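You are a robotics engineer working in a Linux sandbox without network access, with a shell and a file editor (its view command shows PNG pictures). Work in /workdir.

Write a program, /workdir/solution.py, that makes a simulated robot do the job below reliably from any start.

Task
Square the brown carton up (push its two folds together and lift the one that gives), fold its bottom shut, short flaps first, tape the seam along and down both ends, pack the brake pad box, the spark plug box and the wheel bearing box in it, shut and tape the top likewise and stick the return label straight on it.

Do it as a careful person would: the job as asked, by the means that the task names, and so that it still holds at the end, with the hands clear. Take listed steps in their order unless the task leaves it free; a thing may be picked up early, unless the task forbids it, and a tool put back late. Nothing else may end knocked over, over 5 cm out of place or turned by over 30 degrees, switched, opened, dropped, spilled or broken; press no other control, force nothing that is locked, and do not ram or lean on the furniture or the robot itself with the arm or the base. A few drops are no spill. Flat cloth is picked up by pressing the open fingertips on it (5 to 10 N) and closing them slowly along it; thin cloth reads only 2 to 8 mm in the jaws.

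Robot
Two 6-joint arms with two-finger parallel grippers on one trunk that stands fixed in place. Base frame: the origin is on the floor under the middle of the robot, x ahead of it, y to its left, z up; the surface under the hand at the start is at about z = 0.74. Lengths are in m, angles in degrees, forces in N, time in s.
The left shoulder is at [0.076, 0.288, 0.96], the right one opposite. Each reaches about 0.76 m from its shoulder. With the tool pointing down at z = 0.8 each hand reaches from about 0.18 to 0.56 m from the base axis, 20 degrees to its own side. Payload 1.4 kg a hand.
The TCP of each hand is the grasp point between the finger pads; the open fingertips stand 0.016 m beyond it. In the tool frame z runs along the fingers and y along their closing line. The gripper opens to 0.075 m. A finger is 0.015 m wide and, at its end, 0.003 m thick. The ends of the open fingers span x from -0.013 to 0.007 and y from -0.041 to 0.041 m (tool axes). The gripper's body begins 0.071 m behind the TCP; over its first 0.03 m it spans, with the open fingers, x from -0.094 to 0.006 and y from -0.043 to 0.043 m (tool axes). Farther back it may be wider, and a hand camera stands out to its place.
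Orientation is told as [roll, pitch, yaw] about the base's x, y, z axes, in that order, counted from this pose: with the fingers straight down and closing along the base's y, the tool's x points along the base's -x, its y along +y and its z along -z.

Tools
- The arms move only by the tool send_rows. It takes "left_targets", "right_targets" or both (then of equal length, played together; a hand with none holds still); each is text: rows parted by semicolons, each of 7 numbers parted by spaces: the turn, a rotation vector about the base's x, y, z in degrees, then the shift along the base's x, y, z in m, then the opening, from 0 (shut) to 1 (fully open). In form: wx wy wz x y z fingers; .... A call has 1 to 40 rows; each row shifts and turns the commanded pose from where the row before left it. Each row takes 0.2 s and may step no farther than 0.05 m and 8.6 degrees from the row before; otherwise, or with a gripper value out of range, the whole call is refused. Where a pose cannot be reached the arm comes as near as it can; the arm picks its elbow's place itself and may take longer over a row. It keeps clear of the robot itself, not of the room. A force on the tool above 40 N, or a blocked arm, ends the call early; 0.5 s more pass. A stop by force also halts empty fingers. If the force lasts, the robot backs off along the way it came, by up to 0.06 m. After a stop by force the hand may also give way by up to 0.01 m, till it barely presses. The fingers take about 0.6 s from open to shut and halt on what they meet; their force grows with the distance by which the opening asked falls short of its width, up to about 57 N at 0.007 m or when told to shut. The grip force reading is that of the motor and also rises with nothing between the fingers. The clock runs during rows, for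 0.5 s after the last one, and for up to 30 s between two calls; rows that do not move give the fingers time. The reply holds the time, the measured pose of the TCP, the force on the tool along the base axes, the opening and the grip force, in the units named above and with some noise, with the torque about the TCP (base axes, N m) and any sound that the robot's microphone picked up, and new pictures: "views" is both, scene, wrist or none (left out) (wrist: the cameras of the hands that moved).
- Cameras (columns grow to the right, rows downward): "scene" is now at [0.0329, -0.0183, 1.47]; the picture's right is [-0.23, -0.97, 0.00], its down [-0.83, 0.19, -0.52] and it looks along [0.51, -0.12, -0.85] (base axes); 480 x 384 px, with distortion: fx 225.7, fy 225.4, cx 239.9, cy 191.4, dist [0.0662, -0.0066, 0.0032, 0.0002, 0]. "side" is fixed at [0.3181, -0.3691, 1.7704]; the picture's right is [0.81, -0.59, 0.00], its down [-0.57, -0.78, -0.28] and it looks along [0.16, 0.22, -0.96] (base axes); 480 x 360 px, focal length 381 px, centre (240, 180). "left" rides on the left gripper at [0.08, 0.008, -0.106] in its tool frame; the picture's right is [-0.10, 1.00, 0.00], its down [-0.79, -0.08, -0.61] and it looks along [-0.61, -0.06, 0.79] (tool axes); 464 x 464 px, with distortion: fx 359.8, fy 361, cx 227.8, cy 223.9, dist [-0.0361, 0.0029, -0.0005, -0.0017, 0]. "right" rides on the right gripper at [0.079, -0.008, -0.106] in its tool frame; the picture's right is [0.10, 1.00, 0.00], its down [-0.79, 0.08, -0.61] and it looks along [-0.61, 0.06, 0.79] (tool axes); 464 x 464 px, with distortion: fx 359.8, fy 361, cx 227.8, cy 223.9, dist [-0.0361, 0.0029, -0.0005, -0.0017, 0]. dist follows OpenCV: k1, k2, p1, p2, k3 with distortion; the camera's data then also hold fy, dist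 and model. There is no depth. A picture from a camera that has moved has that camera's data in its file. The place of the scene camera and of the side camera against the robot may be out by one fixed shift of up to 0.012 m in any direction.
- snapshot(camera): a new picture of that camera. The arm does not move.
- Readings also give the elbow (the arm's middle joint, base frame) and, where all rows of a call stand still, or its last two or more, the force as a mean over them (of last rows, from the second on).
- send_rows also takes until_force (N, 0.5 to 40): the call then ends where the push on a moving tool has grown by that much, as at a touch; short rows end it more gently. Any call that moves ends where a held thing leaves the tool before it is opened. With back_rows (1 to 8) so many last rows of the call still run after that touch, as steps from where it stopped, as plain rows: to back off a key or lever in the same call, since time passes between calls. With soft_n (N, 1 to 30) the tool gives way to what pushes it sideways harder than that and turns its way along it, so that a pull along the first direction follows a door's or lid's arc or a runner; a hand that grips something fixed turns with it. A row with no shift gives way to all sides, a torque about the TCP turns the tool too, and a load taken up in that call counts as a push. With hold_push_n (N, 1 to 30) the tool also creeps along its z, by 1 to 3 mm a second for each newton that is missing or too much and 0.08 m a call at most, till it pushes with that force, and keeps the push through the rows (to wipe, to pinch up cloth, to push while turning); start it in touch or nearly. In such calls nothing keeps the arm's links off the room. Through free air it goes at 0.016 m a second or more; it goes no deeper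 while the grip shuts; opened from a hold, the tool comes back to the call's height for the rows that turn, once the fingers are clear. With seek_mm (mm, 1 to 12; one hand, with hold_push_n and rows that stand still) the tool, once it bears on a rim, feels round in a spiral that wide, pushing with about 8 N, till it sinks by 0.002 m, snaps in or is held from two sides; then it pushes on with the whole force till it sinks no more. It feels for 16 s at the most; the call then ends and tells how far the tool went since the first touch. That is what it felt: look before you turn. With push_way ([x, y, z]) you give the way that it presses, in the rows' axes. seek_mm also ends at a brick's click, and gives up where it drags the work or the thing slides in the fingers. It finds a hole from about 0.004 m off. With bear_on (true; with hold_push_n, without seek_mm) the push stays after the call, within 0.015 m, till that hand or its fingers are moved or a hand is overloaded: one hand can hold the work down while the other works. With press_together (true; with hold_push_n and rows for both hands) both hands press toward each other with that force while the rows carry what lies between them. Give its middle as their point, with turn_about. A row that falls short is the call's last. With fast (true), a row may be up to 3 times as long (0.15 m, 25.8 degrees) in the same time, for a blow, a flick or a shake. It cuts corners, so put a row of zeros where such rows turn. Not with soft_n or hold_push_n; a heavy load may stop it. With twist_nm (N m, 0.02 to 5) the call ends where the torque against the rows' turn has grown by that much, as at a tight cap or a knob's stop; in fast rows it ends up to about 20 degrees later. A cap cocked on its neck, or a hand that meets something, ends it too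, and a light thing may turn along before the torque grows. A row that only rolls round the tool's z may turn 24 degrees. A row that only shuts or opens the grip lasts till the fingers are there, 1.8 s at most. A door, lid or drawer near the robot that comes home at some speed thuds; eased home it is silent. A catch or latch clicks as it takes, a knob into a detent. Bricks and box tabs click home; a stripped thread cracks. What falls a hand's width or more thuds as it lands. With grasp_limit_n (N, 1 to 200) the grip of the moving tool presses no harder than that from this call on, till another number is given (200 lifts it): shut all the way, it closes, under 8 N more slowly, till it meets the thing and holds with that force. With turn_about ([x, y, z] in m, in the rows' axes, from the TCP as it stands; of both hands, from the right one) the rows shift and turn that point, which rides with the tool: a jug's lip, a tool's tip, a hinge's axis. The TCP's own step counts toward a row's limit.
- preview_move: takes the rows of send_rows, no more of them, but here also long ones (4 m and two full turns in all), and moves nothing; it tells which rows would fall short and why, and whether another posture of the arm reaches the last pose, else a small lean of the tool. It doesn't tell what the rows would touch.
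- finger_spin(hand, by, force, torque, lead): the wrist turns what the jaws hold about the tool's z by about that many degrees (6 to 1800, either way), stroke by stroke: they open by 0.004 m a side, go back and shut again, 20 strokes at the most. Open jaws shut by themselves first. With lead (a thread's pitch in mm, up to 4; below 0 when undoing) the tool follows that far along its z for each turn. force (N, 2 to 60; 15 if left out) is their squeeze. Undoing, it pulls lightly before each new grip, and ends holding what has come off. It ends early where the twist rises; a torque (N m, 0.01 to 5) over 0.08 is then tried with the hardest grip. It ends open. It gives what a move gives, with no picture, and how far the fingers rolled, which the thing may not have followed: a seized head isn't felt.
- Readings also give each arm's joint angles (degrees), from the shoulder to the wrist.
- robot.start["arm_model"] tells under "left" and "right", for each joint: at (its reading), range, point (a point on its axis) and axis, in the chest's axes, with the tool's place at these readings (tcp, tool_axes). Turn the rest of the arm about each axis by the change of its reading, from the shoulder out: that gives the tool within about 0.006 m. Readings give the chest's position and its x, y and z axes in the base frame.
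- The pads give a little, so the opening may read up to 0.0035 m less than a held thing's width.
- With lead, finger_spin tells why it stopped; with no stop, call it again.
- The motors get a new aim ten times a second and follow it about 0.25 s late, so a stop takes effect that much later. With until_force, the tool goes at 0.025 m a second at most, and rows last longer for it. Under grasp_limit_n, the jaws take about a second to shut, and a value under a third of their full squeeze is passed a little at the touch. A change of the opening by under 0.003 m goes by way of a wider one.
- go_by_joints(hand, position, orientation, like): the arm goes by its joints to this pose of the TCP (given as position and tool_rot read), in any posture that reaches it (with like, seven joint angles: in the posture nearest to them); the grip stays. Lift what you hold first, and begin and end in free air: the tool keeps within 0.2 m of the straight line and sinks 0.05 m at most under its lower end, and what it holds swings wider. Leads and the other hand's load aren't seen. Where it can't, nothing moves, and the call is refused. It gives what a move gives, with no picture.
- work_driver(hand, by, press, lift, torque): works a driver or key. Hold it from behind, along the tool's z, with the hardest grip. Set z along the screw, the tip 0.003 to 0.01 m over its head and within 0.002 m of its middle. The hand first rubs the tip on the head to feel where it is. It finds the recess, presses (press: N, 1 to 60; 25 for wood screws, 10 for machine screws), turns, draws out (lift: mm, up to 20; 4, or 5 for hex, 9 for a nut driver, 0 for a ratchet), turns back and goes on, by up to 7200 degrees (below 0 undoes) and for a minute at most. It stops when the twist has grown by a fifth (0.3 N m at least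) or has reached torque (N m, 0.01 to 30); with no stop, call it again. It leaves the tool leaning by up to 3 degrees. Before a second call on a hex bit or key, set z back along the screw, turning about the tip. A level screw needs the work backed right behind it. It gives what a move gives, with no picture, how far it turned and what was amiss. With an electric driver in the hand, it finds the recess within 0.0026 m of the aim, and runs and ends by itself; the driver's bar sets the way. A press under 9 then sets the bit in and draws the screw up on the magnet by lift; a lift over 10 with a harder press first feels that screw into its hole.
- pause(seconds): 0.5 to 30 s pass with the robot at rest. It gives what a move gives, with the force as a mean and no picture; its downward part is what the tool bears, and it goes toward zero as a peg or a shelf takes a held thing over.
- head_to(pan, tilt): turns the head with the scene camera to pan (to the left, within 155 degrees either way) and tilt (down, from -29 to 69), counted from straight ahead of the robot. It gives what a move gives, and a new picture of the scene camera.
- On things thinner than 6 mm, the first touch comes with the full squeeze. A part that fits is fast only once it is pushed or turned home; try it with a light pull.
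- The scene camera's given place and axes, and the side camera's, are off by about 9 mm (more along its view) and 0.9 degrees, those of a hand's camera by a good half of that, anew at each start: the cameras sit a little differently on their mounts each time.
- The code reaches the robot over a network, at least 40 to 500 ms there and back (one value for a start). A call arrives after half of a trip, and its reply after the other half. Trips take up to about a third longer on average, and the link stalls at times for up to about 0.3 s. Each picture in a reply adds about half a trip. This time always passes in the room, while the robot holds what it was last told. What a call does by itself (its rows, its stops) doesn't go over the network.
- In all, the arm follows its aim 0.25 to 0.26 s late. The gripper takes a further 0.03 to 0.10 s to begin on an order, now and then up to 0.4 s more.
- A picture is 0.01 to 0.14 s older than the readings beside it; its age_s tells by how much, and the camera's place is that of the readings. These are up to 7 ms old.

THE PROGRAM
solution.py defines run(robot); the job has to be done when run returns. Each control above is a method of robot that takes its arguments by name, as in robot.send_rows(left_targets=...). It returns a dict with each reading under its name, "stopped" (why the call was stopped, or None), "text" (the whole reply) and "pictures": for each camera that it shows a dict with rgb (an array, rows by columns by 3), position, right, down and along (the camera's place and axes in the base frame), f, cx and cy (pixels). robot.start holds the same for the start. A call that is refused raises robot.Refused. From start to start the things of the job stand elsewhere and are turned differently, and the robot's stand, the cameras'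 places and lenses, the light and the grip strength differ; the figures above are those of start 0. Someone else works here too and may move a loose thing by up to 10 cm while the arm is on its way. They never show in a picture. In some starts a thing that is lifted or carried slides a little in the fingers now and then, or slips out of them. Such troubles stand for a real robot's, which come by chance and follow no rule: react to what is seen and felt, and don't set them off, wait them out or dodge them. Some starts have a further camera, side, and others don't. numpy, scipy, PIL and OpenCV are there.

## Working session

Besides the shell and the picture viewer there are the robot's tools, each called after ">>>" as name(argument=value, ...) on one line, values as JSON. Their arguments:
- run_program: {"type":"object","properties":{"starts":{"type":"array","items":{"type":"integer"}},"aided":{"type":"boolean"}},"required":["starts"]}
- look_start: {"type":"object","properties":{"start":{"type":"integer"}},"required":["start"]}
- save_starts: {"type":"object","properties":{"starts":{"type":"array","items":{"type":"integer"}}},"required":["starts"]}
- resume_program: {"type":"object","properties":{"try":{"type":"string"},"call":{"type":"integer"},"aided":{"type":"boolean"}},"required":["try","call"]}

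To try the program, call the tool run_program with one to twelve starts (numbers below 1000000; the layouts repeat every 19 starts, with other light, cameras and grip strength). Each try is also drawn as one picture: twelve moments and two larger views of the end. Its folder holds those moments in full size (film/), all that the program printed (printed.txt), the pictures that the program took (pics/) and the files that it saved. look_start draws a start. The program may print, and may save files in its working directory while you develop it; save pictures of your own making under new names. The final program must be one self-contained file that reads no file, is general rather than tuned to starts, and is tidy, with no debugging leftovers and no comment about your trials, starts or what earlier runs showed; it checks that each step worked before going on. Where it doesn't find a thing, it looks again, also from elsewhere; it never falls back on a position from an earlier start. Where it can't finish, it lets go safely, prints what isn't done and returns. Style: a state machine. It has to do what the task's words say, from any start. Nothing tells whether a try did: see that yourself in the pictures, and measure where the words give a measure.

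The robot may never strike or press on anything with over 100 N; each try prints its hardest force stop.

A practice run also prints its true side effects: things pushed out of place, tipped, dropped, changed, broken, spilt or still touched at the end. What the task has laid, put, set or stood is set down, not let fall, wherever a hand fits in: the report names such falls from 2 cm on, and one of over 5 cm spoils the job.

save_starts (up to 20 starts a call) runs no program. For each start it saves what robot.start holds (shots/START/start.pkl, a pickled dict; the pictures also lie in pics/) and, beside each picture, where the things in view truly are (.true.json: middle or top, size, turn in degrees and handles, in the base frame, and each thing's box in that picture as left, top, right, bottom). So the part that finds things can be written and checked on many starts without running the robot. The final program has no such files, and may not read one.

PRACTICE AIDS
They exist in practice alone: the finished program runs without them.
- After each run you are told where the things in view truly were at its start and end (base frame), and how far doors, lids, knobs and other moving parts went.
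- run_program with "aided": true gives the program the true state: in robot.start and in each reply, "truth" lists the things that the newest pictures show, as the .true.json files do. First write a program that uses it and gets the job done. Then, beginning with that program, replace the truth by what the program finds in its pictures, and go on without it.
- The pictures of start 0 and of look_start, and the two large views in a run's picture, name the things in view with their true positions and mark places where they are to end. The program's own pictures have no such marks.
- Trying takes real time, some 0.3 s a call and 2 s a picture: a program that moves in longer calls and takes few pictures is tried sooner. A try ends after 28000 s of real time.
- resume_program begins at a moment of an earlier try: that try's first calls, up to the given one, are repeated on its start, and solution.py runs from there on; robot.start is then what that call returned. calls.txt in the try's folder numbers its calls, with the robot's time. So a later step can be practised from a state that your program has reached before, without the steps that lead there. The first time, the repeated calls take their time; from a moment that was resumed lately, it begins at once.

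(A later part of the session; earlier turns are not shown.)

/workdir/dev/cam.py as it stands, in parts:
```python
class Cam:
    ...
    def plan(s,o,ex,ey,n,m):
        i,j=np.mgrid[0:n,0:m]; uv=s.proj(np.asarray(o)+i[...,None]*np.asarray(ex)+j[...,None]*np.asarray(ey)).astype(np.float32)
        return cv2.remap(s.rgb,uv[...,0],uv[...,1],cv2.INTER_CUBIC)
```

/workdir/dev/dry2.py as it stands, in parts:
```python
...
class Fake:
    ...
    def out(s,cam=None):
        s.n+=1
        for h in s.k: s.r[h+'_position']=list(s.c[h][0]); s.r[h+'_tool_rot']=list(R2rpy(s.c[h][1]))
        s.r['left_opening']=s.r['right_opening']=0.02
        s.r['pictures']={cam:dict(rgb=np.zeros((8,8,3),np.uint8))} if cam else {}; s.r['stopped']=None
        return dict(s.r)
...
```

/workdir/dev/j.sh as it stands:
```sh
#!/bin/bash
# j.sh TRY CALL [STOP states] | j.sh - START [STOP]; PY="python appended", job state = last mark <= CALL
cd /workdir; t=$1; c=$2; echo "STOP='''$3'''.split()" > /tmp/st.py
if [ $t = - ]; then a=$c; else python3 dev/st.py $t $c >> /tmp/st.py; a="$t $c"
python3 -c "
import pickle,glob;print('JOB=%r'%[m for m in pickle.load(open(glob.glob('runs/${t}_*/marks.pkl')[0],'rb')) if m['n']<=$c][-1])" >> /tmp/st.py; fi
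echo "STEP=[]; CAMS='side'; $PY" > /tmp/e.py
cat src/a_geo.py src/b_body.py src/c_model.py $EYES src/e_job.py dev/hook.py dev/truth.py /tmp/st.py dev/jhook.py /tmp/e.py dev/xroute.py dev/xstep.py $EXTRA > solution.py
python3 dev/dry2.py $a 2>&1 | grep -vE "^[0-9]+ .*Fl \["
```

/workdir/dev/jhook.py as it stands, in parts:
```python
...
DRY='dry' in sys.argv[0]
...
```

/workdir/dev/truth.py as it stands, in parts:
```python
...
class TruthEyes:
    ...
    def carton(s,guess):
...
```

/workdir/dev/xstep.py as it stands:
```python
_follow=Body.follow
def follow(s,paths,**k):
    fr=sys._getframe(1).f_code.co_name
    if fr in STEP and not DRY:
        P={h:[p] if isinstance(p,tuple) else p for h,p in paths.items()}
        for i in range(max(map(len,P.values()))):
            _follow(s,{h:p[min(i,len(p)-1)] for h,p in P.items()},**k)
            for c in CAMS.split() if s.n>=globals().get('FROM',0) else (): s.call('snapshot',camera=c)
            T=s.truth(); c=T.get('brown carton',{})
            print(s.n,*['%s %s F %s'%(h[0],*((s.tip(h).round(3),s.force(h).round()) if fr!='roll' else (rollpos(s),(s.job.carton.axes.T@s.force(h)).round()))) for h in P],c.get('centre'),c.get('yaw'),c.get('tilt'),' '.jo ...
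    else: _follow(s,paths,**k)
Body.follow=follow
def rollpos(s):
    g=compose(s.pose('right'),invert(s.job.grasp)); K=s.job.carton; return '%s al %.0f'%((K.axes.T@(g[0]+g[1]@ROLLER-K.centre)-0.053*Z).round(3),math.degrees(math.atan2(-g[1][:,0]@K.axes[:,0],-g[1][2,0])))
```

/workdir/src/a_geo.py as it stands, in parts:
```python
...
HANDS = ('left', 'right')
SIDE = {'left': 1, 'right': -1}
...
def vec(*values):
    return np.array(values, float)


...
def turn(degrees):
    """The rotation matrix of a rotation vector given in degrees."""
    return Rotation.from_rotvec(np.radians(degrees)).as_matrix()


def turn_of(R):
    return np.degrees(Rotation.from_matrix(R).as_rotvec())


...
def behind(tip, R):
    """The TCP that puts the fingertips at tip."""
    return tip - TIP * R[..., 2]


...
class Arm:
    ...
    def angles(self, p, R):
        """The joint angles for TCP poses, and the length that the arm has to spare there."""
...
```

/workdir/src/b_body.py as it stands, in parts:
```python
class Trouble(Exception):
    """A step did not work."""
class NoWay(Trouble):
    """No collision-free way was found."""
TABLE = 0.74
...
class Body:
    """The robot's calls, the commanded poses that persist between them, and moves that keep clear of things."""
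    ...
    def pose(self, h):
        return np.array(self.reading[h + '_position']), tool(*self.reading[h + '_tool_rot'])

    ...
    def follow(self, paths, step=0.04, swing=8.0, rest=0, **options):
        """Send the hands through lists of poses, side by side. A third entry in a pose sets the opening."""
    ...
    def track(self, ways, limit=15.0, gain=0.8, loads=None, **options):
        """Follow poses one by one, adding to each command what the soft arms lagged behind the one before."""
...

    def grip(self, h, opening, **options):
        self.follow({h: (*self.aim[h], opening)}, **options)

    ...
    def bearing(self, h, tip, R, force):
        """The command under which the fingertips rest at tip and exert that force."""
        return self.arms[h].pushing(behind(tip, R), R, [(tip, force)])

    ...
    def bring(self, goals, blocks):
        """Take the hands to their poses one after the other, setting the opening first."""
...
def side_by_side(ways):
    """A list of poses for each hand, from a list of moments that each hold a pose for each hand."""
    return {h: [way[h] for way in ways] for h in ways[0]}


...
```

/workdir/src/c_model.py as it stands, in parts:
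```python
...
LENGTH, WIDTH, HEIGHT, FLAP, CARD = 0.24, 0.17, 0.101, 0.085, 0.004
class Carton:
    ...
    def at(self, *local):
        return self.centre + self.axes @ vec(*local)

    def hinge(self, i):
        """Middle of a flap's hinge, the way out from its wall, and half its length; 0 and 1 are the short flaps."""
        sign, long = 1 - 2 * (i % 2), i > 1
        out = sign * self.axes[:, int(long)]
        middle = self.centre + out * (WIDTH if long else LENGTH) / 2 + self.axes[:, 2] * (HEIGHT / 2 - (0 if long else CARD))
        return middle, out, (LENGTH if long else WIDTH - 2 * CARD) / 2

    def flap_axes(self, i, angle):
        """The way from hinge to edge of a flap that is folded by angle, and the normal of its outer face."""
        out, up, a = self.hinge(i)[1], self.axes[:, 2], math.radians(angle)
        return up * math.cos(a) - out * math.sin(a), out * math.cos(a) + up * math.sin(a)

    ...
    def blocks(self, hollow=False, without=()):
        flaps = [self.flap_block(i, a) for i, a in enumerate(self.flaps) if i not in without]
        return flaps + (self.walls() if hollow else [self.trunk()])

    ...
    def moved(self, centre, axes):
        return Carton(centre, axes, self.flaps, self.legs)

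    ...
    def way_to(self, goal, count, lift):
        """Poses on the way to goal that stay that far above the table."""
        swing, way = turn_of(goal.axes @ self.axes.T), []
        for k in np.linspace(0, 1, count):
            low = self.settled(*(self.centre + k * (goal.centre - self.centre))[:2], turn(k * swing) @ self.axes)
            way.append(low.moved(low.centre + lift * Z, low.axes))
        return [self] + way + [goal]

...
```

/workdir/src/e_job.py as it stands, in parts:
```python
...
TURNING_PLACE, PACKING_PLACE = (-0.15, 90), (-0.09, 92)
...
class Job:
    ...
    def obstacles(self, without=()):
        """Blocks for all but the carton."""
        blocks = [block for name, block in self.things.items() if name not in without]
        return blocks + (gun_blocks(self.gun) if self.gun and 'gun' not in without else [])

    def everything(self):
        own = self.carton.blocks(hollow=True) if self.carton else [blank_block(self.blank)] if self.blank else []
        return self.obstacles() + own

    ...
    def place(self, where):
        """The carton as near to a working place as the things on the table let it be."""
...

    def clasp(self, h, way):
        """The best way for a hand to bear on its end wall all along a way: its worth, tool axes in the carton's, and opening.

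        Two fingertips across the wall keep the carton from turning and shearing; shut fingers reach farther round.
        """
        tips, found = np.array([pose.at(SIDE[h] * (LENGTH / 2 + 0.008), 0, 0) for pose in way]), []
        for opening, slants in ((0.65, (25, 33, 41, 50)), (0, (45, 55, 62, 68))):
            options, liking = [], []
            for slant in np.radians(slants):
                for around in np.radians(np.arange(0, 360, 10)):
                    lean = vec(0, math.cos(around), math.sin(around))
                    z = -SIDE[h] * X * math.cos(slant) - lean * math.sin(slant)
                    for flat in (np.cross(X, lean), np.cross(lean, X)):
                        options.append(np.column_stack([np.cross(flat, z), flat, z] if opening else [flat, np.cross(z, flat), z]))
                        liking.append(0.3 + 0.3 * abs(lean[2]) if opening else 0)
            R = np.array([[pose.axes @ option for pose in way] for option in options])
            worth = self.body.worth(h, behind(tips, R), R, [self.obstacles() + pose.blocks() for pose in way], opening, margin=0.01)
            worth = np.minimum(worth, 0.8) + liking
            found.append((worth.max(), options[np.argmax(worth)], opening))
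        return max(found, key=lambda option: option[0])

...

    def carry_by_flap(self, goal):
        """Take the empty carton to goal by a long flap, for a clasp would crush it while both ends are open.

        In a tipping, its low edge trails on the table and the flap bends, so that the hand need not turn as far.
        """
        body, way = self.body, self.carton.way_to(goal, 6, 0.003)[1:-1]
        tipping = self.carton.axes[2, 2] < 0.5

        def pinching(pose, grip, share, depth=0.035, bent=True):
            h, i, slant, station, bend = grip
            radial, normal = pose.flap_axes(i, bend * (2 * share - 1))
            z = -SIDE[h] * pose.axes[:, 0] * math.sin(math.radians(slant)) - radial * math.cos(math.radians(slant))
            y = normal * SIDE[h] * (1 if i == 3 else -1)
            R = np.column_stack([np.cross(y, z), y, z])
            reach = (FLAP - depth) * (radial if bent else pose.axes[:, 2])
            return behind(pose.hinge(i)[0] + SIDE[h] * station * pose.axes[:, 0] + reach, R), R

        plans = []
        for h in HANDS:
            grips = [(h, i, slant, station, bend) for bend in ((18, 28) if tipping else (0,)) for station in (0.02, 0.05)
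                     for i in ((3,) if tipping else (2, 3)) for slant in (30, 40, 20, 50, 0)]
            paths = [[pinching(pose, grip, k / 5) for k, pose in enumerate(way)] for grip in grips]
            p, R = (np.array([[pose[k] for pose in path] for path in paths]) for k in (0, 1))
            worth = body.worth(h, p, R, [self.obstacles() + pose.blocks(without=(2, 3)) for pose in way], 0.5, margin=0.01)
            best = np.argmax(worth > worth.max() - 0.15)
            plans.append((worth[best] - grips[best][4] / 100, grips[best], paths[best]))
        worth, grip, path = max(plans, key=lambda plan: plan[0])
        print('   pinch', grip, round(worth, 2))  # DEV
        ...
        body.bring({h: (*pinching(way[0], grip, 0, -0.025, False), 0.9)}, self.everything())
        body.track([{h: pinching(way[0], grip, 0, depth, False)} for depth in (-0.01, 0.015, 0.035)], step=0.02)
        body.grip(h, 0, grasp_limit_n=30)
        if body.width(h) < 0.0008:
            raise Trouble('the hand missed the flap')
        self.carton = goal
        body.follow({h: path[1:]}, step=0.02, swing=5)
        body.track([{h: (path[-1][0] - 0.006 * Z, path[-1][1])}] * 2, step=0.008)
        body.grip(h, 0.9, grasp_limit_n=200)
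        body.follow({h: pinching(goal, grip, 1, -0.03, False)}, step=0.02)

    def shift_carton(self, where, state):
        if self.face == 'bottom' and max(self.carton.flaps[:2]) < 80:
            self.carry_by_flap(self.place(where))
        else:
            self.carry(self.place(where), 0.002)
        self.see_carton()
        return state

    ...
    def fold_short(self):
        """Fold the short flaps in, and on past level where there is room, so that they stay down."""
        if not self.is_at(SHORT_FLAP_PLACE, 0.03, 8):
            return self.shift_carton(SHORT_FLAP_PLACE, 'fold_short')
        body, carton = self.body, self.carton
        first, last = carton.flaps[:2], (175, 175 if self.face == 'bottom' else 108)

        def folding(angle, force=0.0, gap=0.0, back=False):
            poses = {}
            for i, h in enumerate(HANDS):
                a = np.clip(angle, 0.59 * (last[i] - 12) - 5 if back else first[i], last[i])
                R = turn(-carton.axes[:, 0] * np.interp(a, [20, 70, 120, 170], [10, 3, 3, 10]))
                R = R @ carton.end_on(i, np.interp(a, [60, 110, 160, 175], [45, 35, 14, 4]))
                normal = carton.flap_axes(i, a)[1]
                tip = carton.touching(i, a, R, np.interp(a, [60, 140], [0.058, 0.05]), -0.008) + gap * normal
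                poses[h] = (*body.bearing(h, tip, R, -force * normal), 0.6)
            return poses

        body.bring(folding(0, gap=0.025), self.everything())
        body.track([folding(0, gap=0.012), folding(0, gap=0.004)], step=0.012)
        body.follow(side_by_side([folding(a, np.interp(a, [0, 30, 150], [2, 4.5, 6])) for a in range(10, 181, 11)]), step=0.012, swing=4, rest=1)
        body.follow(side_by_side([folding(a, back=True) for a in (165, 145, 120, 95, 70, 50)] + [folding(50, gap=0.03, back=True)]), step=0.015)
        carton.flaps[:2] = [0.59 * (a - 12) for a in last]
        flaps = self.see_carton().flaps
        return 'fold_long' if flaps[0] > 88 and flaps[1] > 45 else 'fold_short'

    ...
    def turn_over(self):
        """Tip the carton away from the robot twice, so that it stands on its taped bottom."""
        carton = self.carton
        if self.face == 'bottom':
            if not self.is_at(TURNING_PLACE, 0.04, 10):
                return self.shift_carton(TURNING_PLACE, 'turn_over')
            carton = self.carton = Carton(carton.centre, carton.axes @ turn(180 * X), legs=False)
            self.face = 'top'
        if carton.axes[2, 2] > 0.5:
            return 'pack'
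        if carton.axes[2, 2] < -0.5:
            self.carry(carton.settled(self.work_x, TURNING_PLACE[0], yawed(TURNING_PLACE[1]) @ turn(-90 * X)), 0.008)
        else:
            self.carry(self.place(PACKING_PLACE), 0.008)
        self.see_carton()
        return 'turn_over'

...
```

>>> resume_program(try="059_start14", call=255, aided=true)

```text
start 14: the program ran to its end; ended at 477 s after 29 calls; force stops 0; side effects: none; picture: runs/060_start14/film.png
truly, at the start (base frame, m): brown carton middle [0.46, -0.06, 0.742], turned -90.0 degrees; brake pad box middle [0.321, 0.267, 0.757], turned -93.0 degrees; brown carton inside top [0.415, -0.06, 0.828], turned -90.0 degrees; spark plug box middle [0.365, 0.119, 0.753], turned -65.0 degrees; wheel bearing box middle [0.545, 0.323, 0.752], turned 61.0 degrees; return label middle [0.585, 0.19, 0.815], turned -90.0 degrees; brown carton front bottom flap middle [0.366, -0.06, 0.742], turned to 0.0 degrees (shut 90.0, open 0.0); brown carton left bottom flap middle [0.37, -0.025, 0.749], turned to 0.0 degrees (shut 90.0, open 0.0); brown carton back bottom flap middle [0.366, -0.23, 0.752], turned to 0.0 degrees (shut 90.0, open 0.0); brown carton left wall middle [0.46, -0.025, 0.749], turned to 2.0 degrees (shut 90.0, open 0.0); brown carton back wall middle [0.46, -0.23, 0.752], turned to 178.0 degrees (shut 90.0, open 0.0); brown carton left top flap middle [0.55, -0.025, 0.749], turned to 0.0 degrees (shut 90.0, open 0.0); brown carton front top flap middle [0.554, -0.06, 0.742], turned to 0.0 degrees (shut 90.0, open 0.0); label feeder middle [0.611, 0.19, 0.777], turned -90.0 degrees; brown carton back top flap middle [0.554, -0.23, 0.752], turned to 0.0 degrees (shut 90.0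, open 0.0)
truly, at the end (base frame, m): brown carton middle [0.368, -0.147, 0.876], turned -90.0 degrees; brake pad box middle [0.321, 0.267, 0.757], turned -93.0 degrees; brown carton inside top [0.454, -0.148, 0.921], turned -90.0 degrees; spark plug box middle [0.365, 0.12, 0.753], turned -66.0 degrees; wheel bearing box middle [0.545, 0.323, 0.752], turned 61.0 degrees; return label middle [0.585, 0.19, 0.815], turned -90.0 degrees; yellow filter element middle [0.02, 0.875, 0.769], turned 0.0 degrees; brown carton right bottom flap middle [0.456, -0.23, 0.921], turned to 92.8 degrees (shut 90.0, open 0.0); red tape gun middle [0.512, -0.544, 0.769], turned 32.0 degrees
truly, parts that move: brown carton front bottom flap turns from 90 (shut) to 0 (open) degrees: 0 at the start, 0 to 90.1 on the way, 90 at the end; brown carton left bottom flap turns from 90 (shut) to 0 (open) degrees: 0 at the start, 0 to 91.5 on the way, 91.2 at the end; brown carton back bottom flap turns from 90 (shut) to 0 (open) degrees: 0 at the start, 0 to 90.3 on the way, 90.1 at the end; brown carton left wall turns from 90 (shut) to 0 (open) degrees: 2 at the start, 2 to 87.7 on the way, 87.7 at the end; brown carton back wall turns from 90 (shut) to 0 (open) degrees: 178 at the start, 92.3 to 178 on the way, 92.3 at the end; brown carton left top flap turns from 90 (shut) to 0 (open) degrees: 0 at the start, 0 to 0 on the way, 0 at the end; brown carton front top flap turns from 90 (shut) to 0 (open) degrees: 0 at the start, 0 to 1.3 on the way, 1.2 at the end; brown carton back top flap turns from 90 (shut) to 0 (open) degrees: 0 at the start, 0 to 1.1 on the way, 1.1 at the end
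## 255 turn_over
   clasp 1.15 [(array([-0.91,  0.32,  0.27]), 0.65), (array([0.64, 0.75, 0.13]), 0.65)] [0. 0. 0.]
261 l [ 0.425 -0.029  0.886] F [-2. 10.  1.] r [ 0.432 -0.274  0.878] F [ 1. -8.  0.] [0.355, -0.15, 0.878] -86.0 90 lw 88 lbf 91 rbf 93 fbf 90 bbf 90
263 l [ 0.427 -0.031  0.889] F [-1.  8. -1.] r [ 0.434 -0.275  0.886] F [ 1. -7. -2.] [0.36, -0.152, 0.879] -85.0 90 lw 88 lbf 91 rbf 93 fbf 90 bbf 90
265 l [ 0.438 -0.032  0.916] F [ 0.  8. -1.] r [ 0.436 -0.278  0.91 ] F [ 1. -8. -2.] [0.371, -0.154, 0.906] -84.0 98 lw 88 lbf 91 rbf 93 fbf 90 bbf 90
267 l [ 0.44  -0.032  0.933] F [-2.  8.  2.] r [ 0.435 -0.277  0.914] F [ 0. -8. -2.] [0.372, -0.155, 0.93] -85.0 105 lw 88 lbf 91 rbf 93 fbf 90 bbf 90
269 l [ 0.443 -0.03   0.916] F [-2.  8. -0.] r [ 0.434 -0.277  0.909] F [-2. -8. -2.] [0.371, -0.15, 0.928] -88.0 107 lw 88 lbf 91 rbf 93 fbf 90 bbf 90
271 l [ 0.441 -0.03   0.894] F [-4.  8.  2.] r [ 0.435 -0.277  0.883] F [-2. -8.  0.] [0.369, -0.149, 0.911] -89.0 103 lw 88 lbf 91 rbf 93 fbf 90 bbf 90
273 l [ 0.442 -0.032  0.875] F [-2.  8.  6.] r [ 0.435 -0.278  0.844] F [-3. -8.  0.] [0.369, -0.15, 0.876] -90.0 90 lw 88 lbf 91 rbf 93 fbf 90 bbf 90
275 l [ 0.441 -0.032  0.866] F [-2.  7.  5.] r [ 0.433 -0.278  0.839] F [-2. -8.  1.] [0.368, -0.15, 0.876] -90.0 90 lw 88 lbf 91 rbf 93 fbf 90 bbf 90
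277 l [ 0.441 -0.032  0.864] F [0. 9. 6.] r [ 0.431 -0.278  0.834] F [-2. -8.  1.] [0.368, -0.149, 0.876] -90.0 90 lw 88 lbf 91 rbf 93 fbf 90 bbf 90
279 l [ 0.438 -0.026  0.837] F [ 1. -0.  0.] r [ 0.431 -0.278  0.833] F [-0. -1.  2.] [0.368, -0.147, 0.876] -90.0 90 lw 88 rbf 93 lbf 91 fbf 90 bbf 90
281 l [0.435 0.003 0.831] F [-1. -0. -0.] r [ 0.433 -0.304  0.83 ] F [-3.  2.  1.] [0.368, -0.147, 0.876] -90.0 90 lw 88 rbf 93 lbf 91 fbf 90 bbf 90
   carton [ 0.453 -0.147  0.876] h 89.99999999999999 tilt 90 [0 0 0 0] shear None other [93] []
## 284 end
```

```bash
cd /workdir && python3 - <<'E'
s=open('src/e_job.py').read()
i=s.index("    def clasp(self"); j=s.index("    def carry_by_flap")
s=s[:i]+'''    def clasp(self, h, way, spot, openings):
        """The best way for a hand to bear on its end wall all along a way: its worth, tool axes in the carton's, and opening.

        Two fingertips across the wall keep the carton from turning and shearing; shut fingers reach farther round.
        """
        tips, found = np.array([pose.at(*spot + SIDE[h] * (LENGTH / 2 + 0.008) * X) for pose in way]), []
        for opening in openings:
            options, liking = [], []
            for slant in np.radians((25, 33, 41, 50) if opening else (36, 45, 55, 62, 68)):
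                for around in np.radians(np.arange(0, 360, 10)):
                    lean = vec(0, math.cos(around), math.sin(around))
                    z = -SIDE[h] * X * math.cos(slant) - lean * math.sin(slant)
                    for flat in (np.cross(X, lean), np.cross(lean, X)):
                        options.append(np.column_stack([np.cross(flat, z), flat, z] if opening else [flat, np.cross(z, flat), z]))
                        liking.append(0.3 + 0.3 * abs(lean[2]) if opening else 0)
            R = np.array([[pose.axes @ option for pose in way] for option in options])
            worth = self.body.worth(h, behind(tips, R), R, [self.obstacles() + pose.blocks() for pose in way], opening, margin=0.01)
            worth = np.minimum(worth, 0.8) + liking
            found.append((worth.max(), options[np.argmax(worth)], opening))
        return max(found, key=lambda option: option[0])

    def carry(self, goal, squeeze=9.0):
        """Clasp the carton by its end walls and set it down at goal.

        To tip it, the hands clasp it near the side that has to come up, so that its weight swings it round.
        """
        body, start, plans = self.body, self.carton, []
        tipping = abs(goal.axes[2] @ start.axes[2]) < 0.5
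        spot = 0.058 * goal.axes[2] + 0.012 * Z if tipping else 0 * Z
        for short in (0, 12, 24) if tipping else (0,):
            way = start.way_to(goal.moved(goal.centre, goal.axes @ turn(-short * X)), 6, 0.002)
            found = {h: self.clasp(h, way, spot, (0,) if tipping else (0.65, 0)) for h in HANDS}
            plans.append((min(option[0] for option in found.values()) - short / 60, way, found))
            if plans[-1][0] > 0.7:
                break
        worth, way, found = max(plans, key=lambda plan: plan[0])
        print('   clasp', round(worth, 2), [(found[h][1][:, 2].round(2), found[h][2]) for h in HANDS], turn_of(way[-1].axes @ goal.axes.T).round())  # DEV
        if worth < -0.5:
            raise NoWay('the hands have no room to clasp the carton')

        def holding(pose, force=0.0, gap=0.0, weight=0.0, axes=None):
            return {h: (*body.bearing(h, pose.at(*spot + SIDE[h] * (LENGTH / 2 + 0.005 + gap) * X), (pose.axes if axes is None else axes) @ found[h][1],
                                      weight * Z - SIDE[h] * force * pose.axes[:, 0]), found[h][2]) for h in HANDS}

        body.bring(holding(start, gap=0.03), self.everything())
        body.track([holding(start, gap=0.02), holding(start, gap=0.012)], step=0.015)
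        body.follow(holding(start, squeeze), step=0.012, swing=3, rest=1)
        self.carton, down, last = goal, goal.moved(goal.centre - 0.005 * Z, goal.axes), way[-1].axes
        body.follow(side_by_side([holding(pose, squeeze, weight=1.0) for pose in way[1:-1]]), step=0.02, swing=5)
        body.follow(holding(down, squeeze, axes=last), step=0.008, swing=3)
        body.follow(side_by_side([holding(down, axes=last), holding(down, gap=0.03, axes=last)]), step=0.012, swing=3)

'''+s[j:]
s=s.replace("self.carry(self.place(where), 0.002)","self.carry(self.place(where))")
s=s.replace("@ turn(-90 * X)), 0.008)","@ turn(-90 * X)))").replace("self.carry(self.place(PACKING_PLACE), 0.008)","self.carry_by_flap(self.place(PACKING_PLACE))")
open('src/e_job.py','w').write(s)
s=open('dev/dry2.py').read()
s=s.replace("s.r['left_opening']=s.r['right_opening']=0.02","s.r['left_opening']=float(os.environ.get('LW',0.052)); s.r['right_opening']=0.02")
open('dev/dry2.py','w').write(s)
E
STIFF=1 dev/j.sh 059 255 fold_short;  dev/j.sh 059 255 fold_short | tail -1
```

```text
## 255 turn_over
   clasp 0.52 [(array([-0.81,  0.55,  0.2 ]), 0), (array([0.57, 0.81, 0.14]), 0)] [0. 0. 0.]
## 266 turn_over
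   pinch ('left', 3, 30, 0.02, 18) 0.82
## 279 turn_over
## 279 pack
   pack spark 20 [0.9 1. ]
## 304 pack
   pack brake 35 [0.15 1.  ]
## 329 pack
   pack bearing 35 [0.84 1.  ]
## 353 pack
## 353 fold_short
## 353 fold_short
```

>>> resume_program(try="059_start14", call=255, aided=true)

```text
start 14: the program ran to its end; ended at 620 s after 98 calls; force stops 0; side effects: none; picture: runs/061_start14/film.png
truly, at the start (base frame, m): brown carton middle [0.46, -0.06, 0.742], turned -90.0 degrees; brake pad box middle [0.321, 0.267, 0.757], turned -93.0 degrees; brown carton inside top [0.415, -0.06, 0.828], turned -90.0 degrees; spark plug box middle [0.365, 0.119, 0.753], turned -65.0 degrees; wheel bearing box middle [0.545, 0.323, 0.752], turned 61.0 degrees; return label middle [0.585, 0.19, 0.815], turned -90.0 degrees; brown carton front bottom flap middle [0.366, -0.06, 0.742], turned to 0.0 degrees (shut 90.0, open 0.0); brown carton left bottom flap middle [0.37, -0.025, 0.749], turned to 0.0 degrees (shut 90.0, open 0.0); brown carton back bottom flap middle [0.366, -0.23, 0.752], turned to 0.0 degrees (shut 90.0, open 0.0); brown carton left wall middle [0.46, -0.025, 0.749], turned to 2.0 degrees (shut 90.0, open 0.0); brown carton back wall middle [0.46, -0.23, 0.752], turned to 178.0 degrees (shut 90.0, open 0.0); brown carton left top flap middle [0.55, -0.025, 0.749], turned to 0.0 degrees (shut 90.0, open 0.0); brown carton front top flap middle [0.554, -0.06, 0.742], turned to 0.0 degrees (shut 90.0, open 0.0); label feeder middle [0.611, 0.19, 0.777], turned -90.0 degrees; brown carton back top flap middle [0.554, -0.23, 0.752], turned to 0.0 degrees (shut 90.0, open 0.0)
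truly, at the end (base frame, m): brown carton middle [0.514, -0.091, 0.792], turned -85.0 degrees; brake pad box middle [0.401, -0.159, 0.764], turned -87.0 degrees; spark plug box middle [0.472, -0.135, 0.76], turned -84.0 degrees; wheel bearing box middle [0.411, -0.162, 0.793], turned 4.0 degrees; return label middle [0.585, 0.19, 0.815], turned -90.0 degrees; brown carton right top flap middle [0.437, -0.223, 0.882], turned to -0.1 degrees (shut 90.0, open 0.0); red tape gun middle [0.512, -0.544, 0.769], turned 32.0 degrees
truly, parts that move: brown carton front bottom flap turns from 90 (shut) to 0 (open) degrees: 0 at the start, 0 to 90.1 on the way, 90 at the end; brown carton left bottom flap turns from 90 (shut) to 0 (open) degrees: 0 at the start, 0 to 91.4 on the way, 89.7 at the end; brown carton back bottom flap turns from 90 (shut) to 0 (open) degrees: 0 at the start, 0 to 90.2 on the way, 90 at the end; brown carton left wall turns from 90 (shut) to 0 (open) degrees: 2 at the start, 2 to 87.8 on the way, 87.7 at the end; brown carton back wall turns from 90 (shut) to 0 (open) degrees: 178 at the start, 92.3 to 178 on the way, 92.3 at the end; brown carton left top flap turns from 90 (shut) to 0 (open) degrees: 0 at the start, 0 to 0 on the way, 0 at the end; brown carton front top flap turns from 90 (shut) to 0 (open) degrees: 0 at the start, -13.1 to 18.9 on the way, 4.8 at the end; brown carton back top flap turns from 90 (shut) to 0 (open) degrees: 0 at the start, 0 to 1.2 on the way, 1.1 at the end
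## 255 turn_over
   clasp 0.52 [(array([-0.81,  0.55,  0.2 ]), 0), (array([0.57, 0.81, 0.14]), 0)] [0. 0. 0.]
   carton [ 0.421 -0.15   0.915] h 94.99999999999999 tilt 180 [ 0. -0.  0.  1.] shear None other [] []
## 266 turn_over
   pinch ('left', 3, 30, 0.02, 18) 0.82
   carton [ 0.4283 -0.0984  0.792 ] h 95.0 tilt 90 [ 0. -0.  0.  1.] shear None other [] []
## 279 turn_over
## 279 pack
   pack spark 20 [0.89 1.  ]
   carton [ 0.4293 -0.0984  0.792 ] h 95.0 tilt 90 [ 0. -0.  0.  1.] shear None other [] [('spark', [-0.04, -0.039, -0.032], 0)]
## 304 pack
   pack brake 35 [0.6 1. ]
   carton [ 0.4293 -0.0984  0.792 ] h 95.0 tilt 90 [ 0. -0.  0.  1.] shear None other [] [('brake', [-0.058, 0.034, -0.028], 0), ('spark', [-0.04, -0.039, -0.032], 0)]
## 329 pack
   pack bearing 35 [0.84 1.  ]
   carton [ 0.4293 -0.0984  0.792 ] h 95.0 tilt 90 [ 0. -0.  0.  1.] shear None other [] [('brake', [-0.058, 0.033, -0.028], 0), ('spark', [-0.04, -0.039, -0.032], 0), ('wheel', [-0.062, 0.024, 0.001], 0)]
## 353 pack
## 353 fold_short
```

```bash
cd /workdir; STIFF=1 dev/j.sh 061 353 return_gun;  dev/j.sh 061 353 take_gun
```

```text
## 353 fold_short
   clasp 1.4 [(array([-0.84, -0.  , -0.54]), 0.65), (array([ 0.75, -0.  , -0.66]), 0.65)] [0. 0. 0.]
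## 364 fold_short
## 373 fold_long
   clasp 1.4 [(array([-0.84, -0.09, -0.54]), 0.65), (array([ 0.84, -0.  , -0.54]), 0.65)] [0. 0. 0.]
## 385 fold_long
## 408 take_gun
   clasp 0.8 [(array([-0.84, -0.09, -0.54]), 0.65), (array([ 0.57, -0.53, -0.63]), 0)] [0. 0. 0.]
## 419 take_gun
## 427 tape
   corner 1.0 [  69.   65. -180.]
## 485 return_gun
## 353 fold_short
   clasp 1.4 [(array([-0.84, -0.  , -0.54]), 0.65), (array([ 0.75, -0.  , -0.66]), 0.65)] [0. 0. 0.]
## 364 fold_short
## 373 fold_long
   clasp 1.4 [(array([-0.84, -0.09, -0.54]), 0.65), (array([ 0.84, -0.  , -0.54]), 0.65)] [0. 0. 0.]
## 385 fold_long
## 404 take_gun
```

```bash
cd /workdir && PY="STEP=['fold_long','fold']; FROM=385" dev/j.sh 061 353 take_gun | tail -1
```

```text
## 404 take_gun
```

>>> resume_program(try="061_start14", call=353, aided=true)

```text
start 14: the program ran to its end; ended at 666 s after 16 calls; force stops 1, the hardest at 40 N; side effects: rt carton left top is still touched; rt carton right top is still touched; picture: runs/062_start14/film.png
truly, at the start (base frame, m): brown carton middle [0.46, -0.06, 0.742], turned -90.0 degrees; brake pad box middle [0.321, 0.267, 0.757], turned -93.0 degrees; brown carton inside top [0.415, -0.06, 0.828], turned -90.0 degrees; spark plug box middle [0.365, 0.119, 0.753], turned -65.0 degrees; wheel bearing box middle [0.545, 0.323, 0.752], turned 61.0 degrees; return label middle [0.585, 0.19, 0.815], turned -90.0 degrees; brown carton front bottom flap middle [0.366, -0.06, 0.742], turned to 0.0 degrees (shut 90.0, open 0.0); brown carton left bottom flap middle [0.37, -0.025, 0.749], turned to 0.0 degrees (shut 90.0, open 0.0); brown carton back bottom flap middle [0.366, -0.23, 0.752], turned to 0.0 degrees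 (shut 90.0, open 0.0); brown carton left wall middle [0.46, -0.025, 0.749], turned to 2.0 degrees (shut 90.0, open 0.0); brown carton back wall middle [0.46, -0.23, 0.752], turned to 178.0 degrees (shut 90.0, open 0.0); brown carton left top flap middle [0.55, -0.025, 0.749], turned to 0.0 degrees (shut 90.0, open 0.0); brown carton front top flap middle [0.554, -0.06, 0.742], turned to 0.0 degrees (shut 90.0, open 0.0); label feeder middle [0.611, 0.19, 0.777], turned -90.0 degrees; brown carton back top flap middle [0.554, -0.23, 0.752], turned to 0.0 degrees (shut 90.0, open 0.0)
truly, at the end (base frame, m): brown carton middle [0.525, -0.132, 0.792], turned -99.0 degrees; brake pad box middle [0.399, -0.171, 0.764], turned -100.0 degrees; spark plug box middle [0.474, -0.165, 0.76], turned -97.0 degrees; wheel bearing box middle [0.411, -0.176, 0.793], turned -8.0 degrees; return label middle [0.585, 0.19, 0.815], turned -90.0 degrees; brown carton right top flap middle [0.42, -0.241, 0.882], turned to 2.2 degrees (shut 90.0, open 0.0); brown carton left top flap middle [0.457, -0.003, 0.882], turned to 2.1 degrees (shut 90.0, open 0.0); brown carton right wall middle [0.42, -0.242, 0.792], turned to 87.7 degrees (shut 90.0, open 0.0); brown carton left wall middle [0.457, -0.001, 0.792], turned to 87.7 degrees (shut 90.0, open 0.0); brown carton right bottom flap middle [0.425, -0.199, 0.745], turned to 89.8 degrees (shut 90.0, open 0.0); brown carton left bottom flap middle [0.452, -0.044, 0.745], turned to 89.8 degrees (shut 90.0, open 0.0); brown carton front top flap middle [0.521, -0.131, 0.886], turned to 4.8 degrees (shut 90.0, open 0.0); brown carton back top flap middle [0.353, -0.112, 0.886], turned to 1.1 degrees (shut 90.0, open 0.0); brown carton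 back wall middle [0.352, -0.112, 0.792], turned to 92.3 degrees (shut 90.0, open 0.0); brown carton front bottom flap middle [0.482, -0.125, 0.742], turned to 90.0 degrees (shut 90.0, open 0.0); brown carton back bottom flap middle [0.395, -0.118, 0.742], turned to 90.0 degrees (shut 90.0, open 0.0)
truly, parts that move: brown carton front bottom flap turns from 90 (shut) to 0 (open) degrees: 0 at the start, 0 to 90.1 on the way, 90 at the end; brown carton left bottom flap turns from 90 (shut) to 0 (open) degrees: 0 at the start, 0 to 91.4 on the way, 89.8 at the end; brown carton back bottom flap turns from 90 (shut) to 0 (open) degrees: 0 at the start, 0 to 90.2 on the way, 90 at the end; brown carton left wall turns from 90 (shut) to 0 (open) degrees: 2 at the start, 2 to 87.8 on the way, 87.7 at the end; brown carton back wall turns from 90 (shut) to 0 (open) degrees: 178 at the start, 92.3 to 178 on the way, 92.3 at the end; brown carton left top flap turns from 90 (shut) to 0 (open) degrees: 0 at the start, 0 to 2.1 on the way, 2.1 at the end; brown carton front top flap turns from 90 (shut) to 0 (open) degrees: 0 at the start, -13.1 to 18.9 on the way, 4.8 at the end; brown carton back top flap turns from 90 (shut) to 0 (open) degrees: 0 at the start, 0 to 1.1 on the way, 1.1 at the end
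## 353 fold_short
   clasp 1.4 [(array([-0.84, -0.  , -0.54]), 0.65), (array([ 0.75, -0.  , -0.66]), 0.65)] [0. 0. 0.]
   carton [ 0.4358 -0.1242  0.792 ] h 82.0 tilt 90 [ 0. -0.  0.  1.] shear None other [] [('brake', [-0.058, 0.033, -0.028], 0), ('spark', [-0.041, -0.039, -0.032], 0), ('wheel', [-0.061, 0.021, 0.001], 0)]
## 364 fold_short
TROUBLE 369 a move was cut short: stopped in row 31 (right hand): the force on the tool passed its limit at 40 N (the readings are from after the stop); the commanded pose is now the measured one [] [865, 1278, 276]
```

```bash
cd /workdir && python3 - <<'E'
s=open('src/e_job.py').read()
s=s.replace("radial, normal = pose.flap_axes(i, bend * (2 * share - 1))","radial, normal = pose.flap_axes(i, (bend + 7) * share - bend if tipping else 0)")
s=s.replace("for bend in ((18, 28) if tipping else (0,))","for bend in ((20, 29, 38) if tipping else (0,))")
s=s.replace("""        body.follow(side_by_side([folding(a, np.interp(a, [0, 30, 150], [2, 4.5, 6])) for a in range(10, 181, 11)]), step=0.012, swing=4, rest=1)
""","""        for angles in ((10, 21, 32), range(43, 100, 11), range(109, 181, 11)):
            body.follow(side_by_side([folding(a, np.interp(a, [0, 30, 150], [2, 4.5, 6])) for a in angles]), step=0.012, swing=4, rest=1)
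            if any(np.linalg.norm(body.pose(h)[0] - goal[0]) > 0.022 for h, goal in folding(angles[-1]).items()):
                body.follow(folding(0, gap=0.025), step=0.015)
                raise Trouble('a short flap does not go in')
""")
open('src/e_job.py','w').write(s)
E
STIFF=1 dev/j.sh 061 266 fold_long;  PY="STEP=['fold_long','fold']; FROM=385" dev/j.sh 061 266 take_gun | tail -1;  for i in 0 5 14; do STIFF=1 dev/j.sh - $i fold_short | grep -E "pinch|TROUBLE"; done; PY="STEP=['fold_long','fold']; FROM=385" dev/j.sh 061 266 take_gun | tail -1
```

```text
## 266 turn_over
   pinch ('left', 3, 40, 0.02, 20) 0.8
left [0.17 0.55 1.02] [66. -3. 84. 84. -2. -6.] room 18.0 gap 0.147 54 own 0.147
left [ 0.247  -0.1348  0.9192] [-85.  28. 112. -28.  46. -61.] room 34.0 gap -0.012 23 own -0.012
## 278 turn_over
## 278 pack
   pack spark 20 [0.89 1.  ]
## 303 pack
   pack brake 35 [0.07 1.  ]
## 328 pack
   pack bearing 35 [0.84 1.  ]
## 352 pack
## 352 fold_short
   clasp 1.4 [(array([-0.84, -0.  , -0.54]), 0.65), (array([ 0.84, -0.  , -0.54]), 0.65)] [0. 0. 0.]
## 363 fold_short
## 374 fold_long
TROUBLE 370 a short flap does not go in [] [869]
   pinch ('right', 3, 30, 0.02, 38) 0.36
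   pinch ('right', 3, 30, 0.02, 38) 0.62
   pinch ('right', 3, 20, 0.02, 29) 0.69
TROUBLE 370 a short flap does not go in [] [869]
```

```bash
cd /workdir && python3 - <<'E'
s=open('src/e_job.py').read()
s=s.replace("""        body, way = self.body, self.carton.way_to(goal, 6, 0.003)[1:-1]
        tipping = self.carton.axes[2, 2] < 0.5
""","""        body, tipping = self.body, self.carton.axes[2, 2] < 0.5
        edge, back = vec(*goal.at(0, WIDTH / 2, 0)[:2], TABLE), turn(-11 * tipping * goal.axes[:, 0])
        way = self.carton.way_to(goal.moved(edge + back @ (goal.centre - edge), back @ goal.axes), 6, 0.003)[1:-1]
""")
s=s.replace("for bend in ((20, 29, 38) if tipping else (0,))","for bend in ((18, 28) if tipping else (0,))")
s=s.replace("""        body.grip(h, 0.9, grasp_limit_n=200)
        body.follow({h: pinching(goal, grip, 1, -0.03, False)}, step=0.02)
""","""        body.grip(h, 0.9, grasp_limit_n=200)
        R = path[-1][1]
        body.follow({h: [(behind(goal.hinge(grip[1])[0] + (FLAP - depth) * Z + SIDE[h] * grip[3] * goal.axes[:, 0], R), R) for depth in (0.025, -0.03)]}, step=0.012)
""")
s=s.replace("""            if any(np.linalg.norm(body.pose(h)[0] - goal[0]) > 0.022 for h, goal in folding(angles[-1]).items()):""","""            if body.lags(folding(angles[-1]), 0.022):""")
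open('src/e_job.py','w').write(s)
s=open('src/b_body.py').read()
s=s.replace('''    def grip(self''','''    def lags(self, poses, distance):
        return any(np.linalg.norm(self.pose(h)[0] - pose[0]) > distance for h, pose in poses.items())

    def grip(self''')
open('src/b_body.py','w').write(s)
open('dev/jhook.py','a').write("if DRY: Body.lags=lambda *a: False\n")
E
STIFF=1 dev/j.sh 061 266 fold_long | grep -E "pinch|TROUBLE";   for i in 0 5 14; do STIFF=1 dev/j.sh - $i fold_short | grep -E "pinch|TROUBLE"; done; PY="STEP=['fold_long','fold']; FROM=385" dev/j.sh 061 266 take_gun | tail -1
```

```text
   pinch ('left', 3, 30, 0.02, 18) 0.82
   pinch ('right', 3, 0, 0.02, 28) 0.72
   pinch ('left', 3, 40, 0.02, 18) 0.82
TROUBLE 38 no free way for the left hand [] [844, 720, 423, 419, 360, 1270, 355]
   pinch ('left', 3, 40, 0.02, 18) 0.82
## 405 take_gun
```

>>> resume_program(try="061_start14", call=266, aided=true)

```text
start 14: the program ran to its end; ended at 777 s after 170 calls; force stops 0; side effects: none; picture: runs/063_start14/film.png
truly, at the start (base frame, m): brown carton middle [0.46, -0.06, 0.742], turned -90.0 degrees; brake pad box middle [0.321, 0.267, 0.757], turned -93.0 degrees; brown carton inside top [0.415, -0.06, 0.828], turned -90.0 degrees; spark plug box middle [0.365, 0.119, 0.753], turned -65.0 degrees; wheel bearing box middle [0.545, 0.323, 0.752], turned 61.0 degrees; return label middle [0.585, 0.19, 0.815], turned -90.0 degrees; brown carton front bottom flap middle [0.366, -0.06, 0.742], turned to 0.0 degrees (shut 90.0, open 0.0); brown carton left bottom flap middle [0.37, -0.025, 0.749], turned to 0.0 degrees (shut 90.0, open 0.0); brown carton back bottom flap middle [0.366, -0.23, 0.752], turned to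 0.0 degrees (shut 90.0, open 0.0); brown carton left wall middle [0.46, -0.025, 0.749], turned to 2.0 degrees (shut 90.0, open 0.0); brown carton back wall middle [0.46, -0.23, 0.752], turned to 178.0 degrees (shut 90.0, open 0.0); brown carton left top flap middle [0.55, -0.025, 0.749], turned to 0.0 degrees (shut 90.0, open 0.0); brown carton front top flap middle [0.554, -0.06, 0.742], turned to 0.0 degrees (shut 90.0, open 0.0); label feeder middle [0.611, 0.19, 0.777], turned -90.0 degrees; brown carton back top flap middle [0.554, -0.23, 0.752], turned to 0.0 degrees (shut 90.0, open 0.0)
truly, at the end (base frame, m): brown carton middle [0.514, -0.217, 0.792], turned -119.0 degrees; spark plug box middle [0.454, -0.232, 0.76], turned -117.0 degrees; wheel bearing box middle [0.398, -0.221, 0.793], turned -28.0 degrees; return label middle [0.585, 0.19, 0.815], turned -90.0 degrees; brown carton right top flap middle [0.397, -0.246, 0.84], turned to 88.9 degrees (shut 90.0, open 0.0); red tape gun middle [0.512, -0.544, 0.769], turned 32.0 degrees
truly, parts that move: brown carton front bottom flap turns from 90 (shut) to 0 (open) degrees: 0 at the start, 0 to 90.1 on the way, 90 at the end; brown carton left bottom flap turns from 90 (shut) to 0 (open) degrees: 0 at the start, 0 to 91.4 on the way, 89.7 at the end; brown carton back bottom flap turns from 90 (shut) to 0 (open) degrees: 0 at the start, 0 to 90.2 on the way, 90 at the end; brown carton left wall turns from 90 (shut) to 0 (open) degrees: 2 at the start, 2 to 87.8 on the way, 87.7 at the end; brown carton back wall turns from 90 (shut) to 0 (open) degrees: 178 at the start, 92.3 to 178 on the way, 92.3 at the end; brown carton left top flap turns from 90 (shut) to 0 (open) degrees: 0 at the start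, 0 to 170.9 on the way, 92.6 at the end; brown carton front top flap turns from 90 (shut) to 0 (open) degrees: 0 at the start, -12.6 to 90.3 on the way, 49.3 at the end; brown carton back top flap turns from 90 (shut) to 0 (open) degrees: 0 at the start, 0 to 90.3 on the way, 53 at the end
fbf 90 lw 88 lbf 90
406 l [ 0.409 -0.19   0.857] F [-1. -1.  5.] r [ 0.449 -0.278  0.84 ] F [1. 0. 4.] [0.514, -0.217, 0.792] -119.0 90 btf 79 rtf 102 bw 92 ltf 93 fbf 90 lbf 90 lw 88
408 l [ 0.41  -0.19   0.845] F [ 1. -2.  6.] r [ 0.45 -0.28  0.84] F [0. 1. 4.] [0.514, -0.217, 0.792] -119.0 90 btf 90 rtf 102 bw 92 ltf 93 fbf 90 lbf 90 lw 88
410 l [ 0.41  -0.19   0.844] F [ 0. -2.  9.] r [ 0.467 -0.286  0.848] F [-1.  1.  2.] [0.514, -0.217, 0.792] -119.0 90 btf 90 rtf 92 bw 92 ltf 93 fbf 90 lbf 90 lw 88
412 r [ 0.431 -0.356  0.874] F [-0.  2. -1.] [0.514, -0.217, 0.792] -119.0 90 btf 90 rtf 90 bw 92 ltf 93 fbf 90 lbf 90 lw 88
415 r [ 0.511 -0.241  0.905] F [ 3. -1. -0.] [0.514, -0.217, 0.792] -119.0 90 btf 90 rtf 90 bw 92 ltf 93 fbf 90 lbf 90 lw 88
417 r [ 0.495 -0.232  0.901] F [ 7. -4.  3.] l [ 0.411 -0.19   0.845] F [-3.  1.  8.] [0.514, -0.217, 0.792] -119.0 90 btf 90 ftf 13 rtf 90 bw 92 ltf 93 fbf 90 lbf 90 lw 88
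419 r [ 0.489 -0.229  0.899] F [ 7. -4.  5.] l [ 0.411 -0.19   0.845] F [-2. -2.  8.] [0.514, -0.217, 0.792] -119.0 90 btf 90 ftf 20 rtf 90 bw 92 ltf 93 fbf 90 lbf 90 lw 88
421 r [ 0.476 -0.222  0.89 ] F [ 7. -4.  6.] l [ 0.411 -0.19   0.845] F [-2.  0.  8.] [0.514, -0.217, 0.792] -119.0 90 btf 90 ftf 42 rtf 90 bw 92 ltf 93 fbf 90 lbf 90 lw 88
423 r [ 0.452 -0.214  0.871] F [ 5. -2.  4.] l [ 0.41  -0.19   0.845] F [-2.  1.  6.] [0.514, -0.217, 0.792] -119.0 90 btf 90 ftf 71 rtf 90 bw 92 ltf 93 fbf 90 lbf 90 lw 88
425 r [ 0.45  -0.213  0.851] F [ 1. -2.  8.] l [ 0.41  -0.19   0.844] F [ 0. -1.  7.] [0.514, -0.217, 0.792] -119.0 90 btf 90 ftf 90 rtf 90 bw 92 ltf 93 fbf 90 lbf 90 lw 88
427 l [ 0.411 -0.191  0.847] F [-2.  1.  2.] r [ 0.451 -0.211  0.854] F [ 1. -2.  3.] [0.514, -0.217, 0.792] -119.0 90 btf 90 ftf 89 rtf 90 bw 92 ltf 93 fbf 90 lbf 90 lw 88
429 l [ 0.409 -0.189  0.864] F [-1.  0.  1.] r [ 0.453 -0.212  0.867] F [ 0. -1.  2.] [0.514, -0.217, 0.792] -119.0 90 btf 75 ftf 76 rtf 89 bw 92 ltf 93 fbf 90 lbf 90 lw 88
431 l [ 0.401 -0.181  0.886] F [ 2. -4.  2.] r [ 0.469 -0.215  0.898] F [-3.  0. -0.] [0.514, -0.217, 0.792] -119.0 90 btf 54 ftf 49 rtf 89 bw 92 ltf 93 fbf 90 lw 88 lbf 90
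433 l [ 0.386 -0.172  0.906] F [ 1. -3.  1.] r [ 0.485 -0.222  0.917] F [-3.  1.  0.] [0.514, -0.217, 0.792] -119.0 90 btf 53 ftf 49 rtf 89 bw 92 ltf 93 fbf 90 lw 88 lbf 90
   carton [ 0.4397 -0.1758  0.792 ] h 61.0 tilt 90 [92. 89. 48. 48.] shear None other [] [('spark', [-0.042, -0.04, -0.032], 0), ('wheel', [-0.06, 0.015, 0.001], 0)]
## 436 take_gun
```

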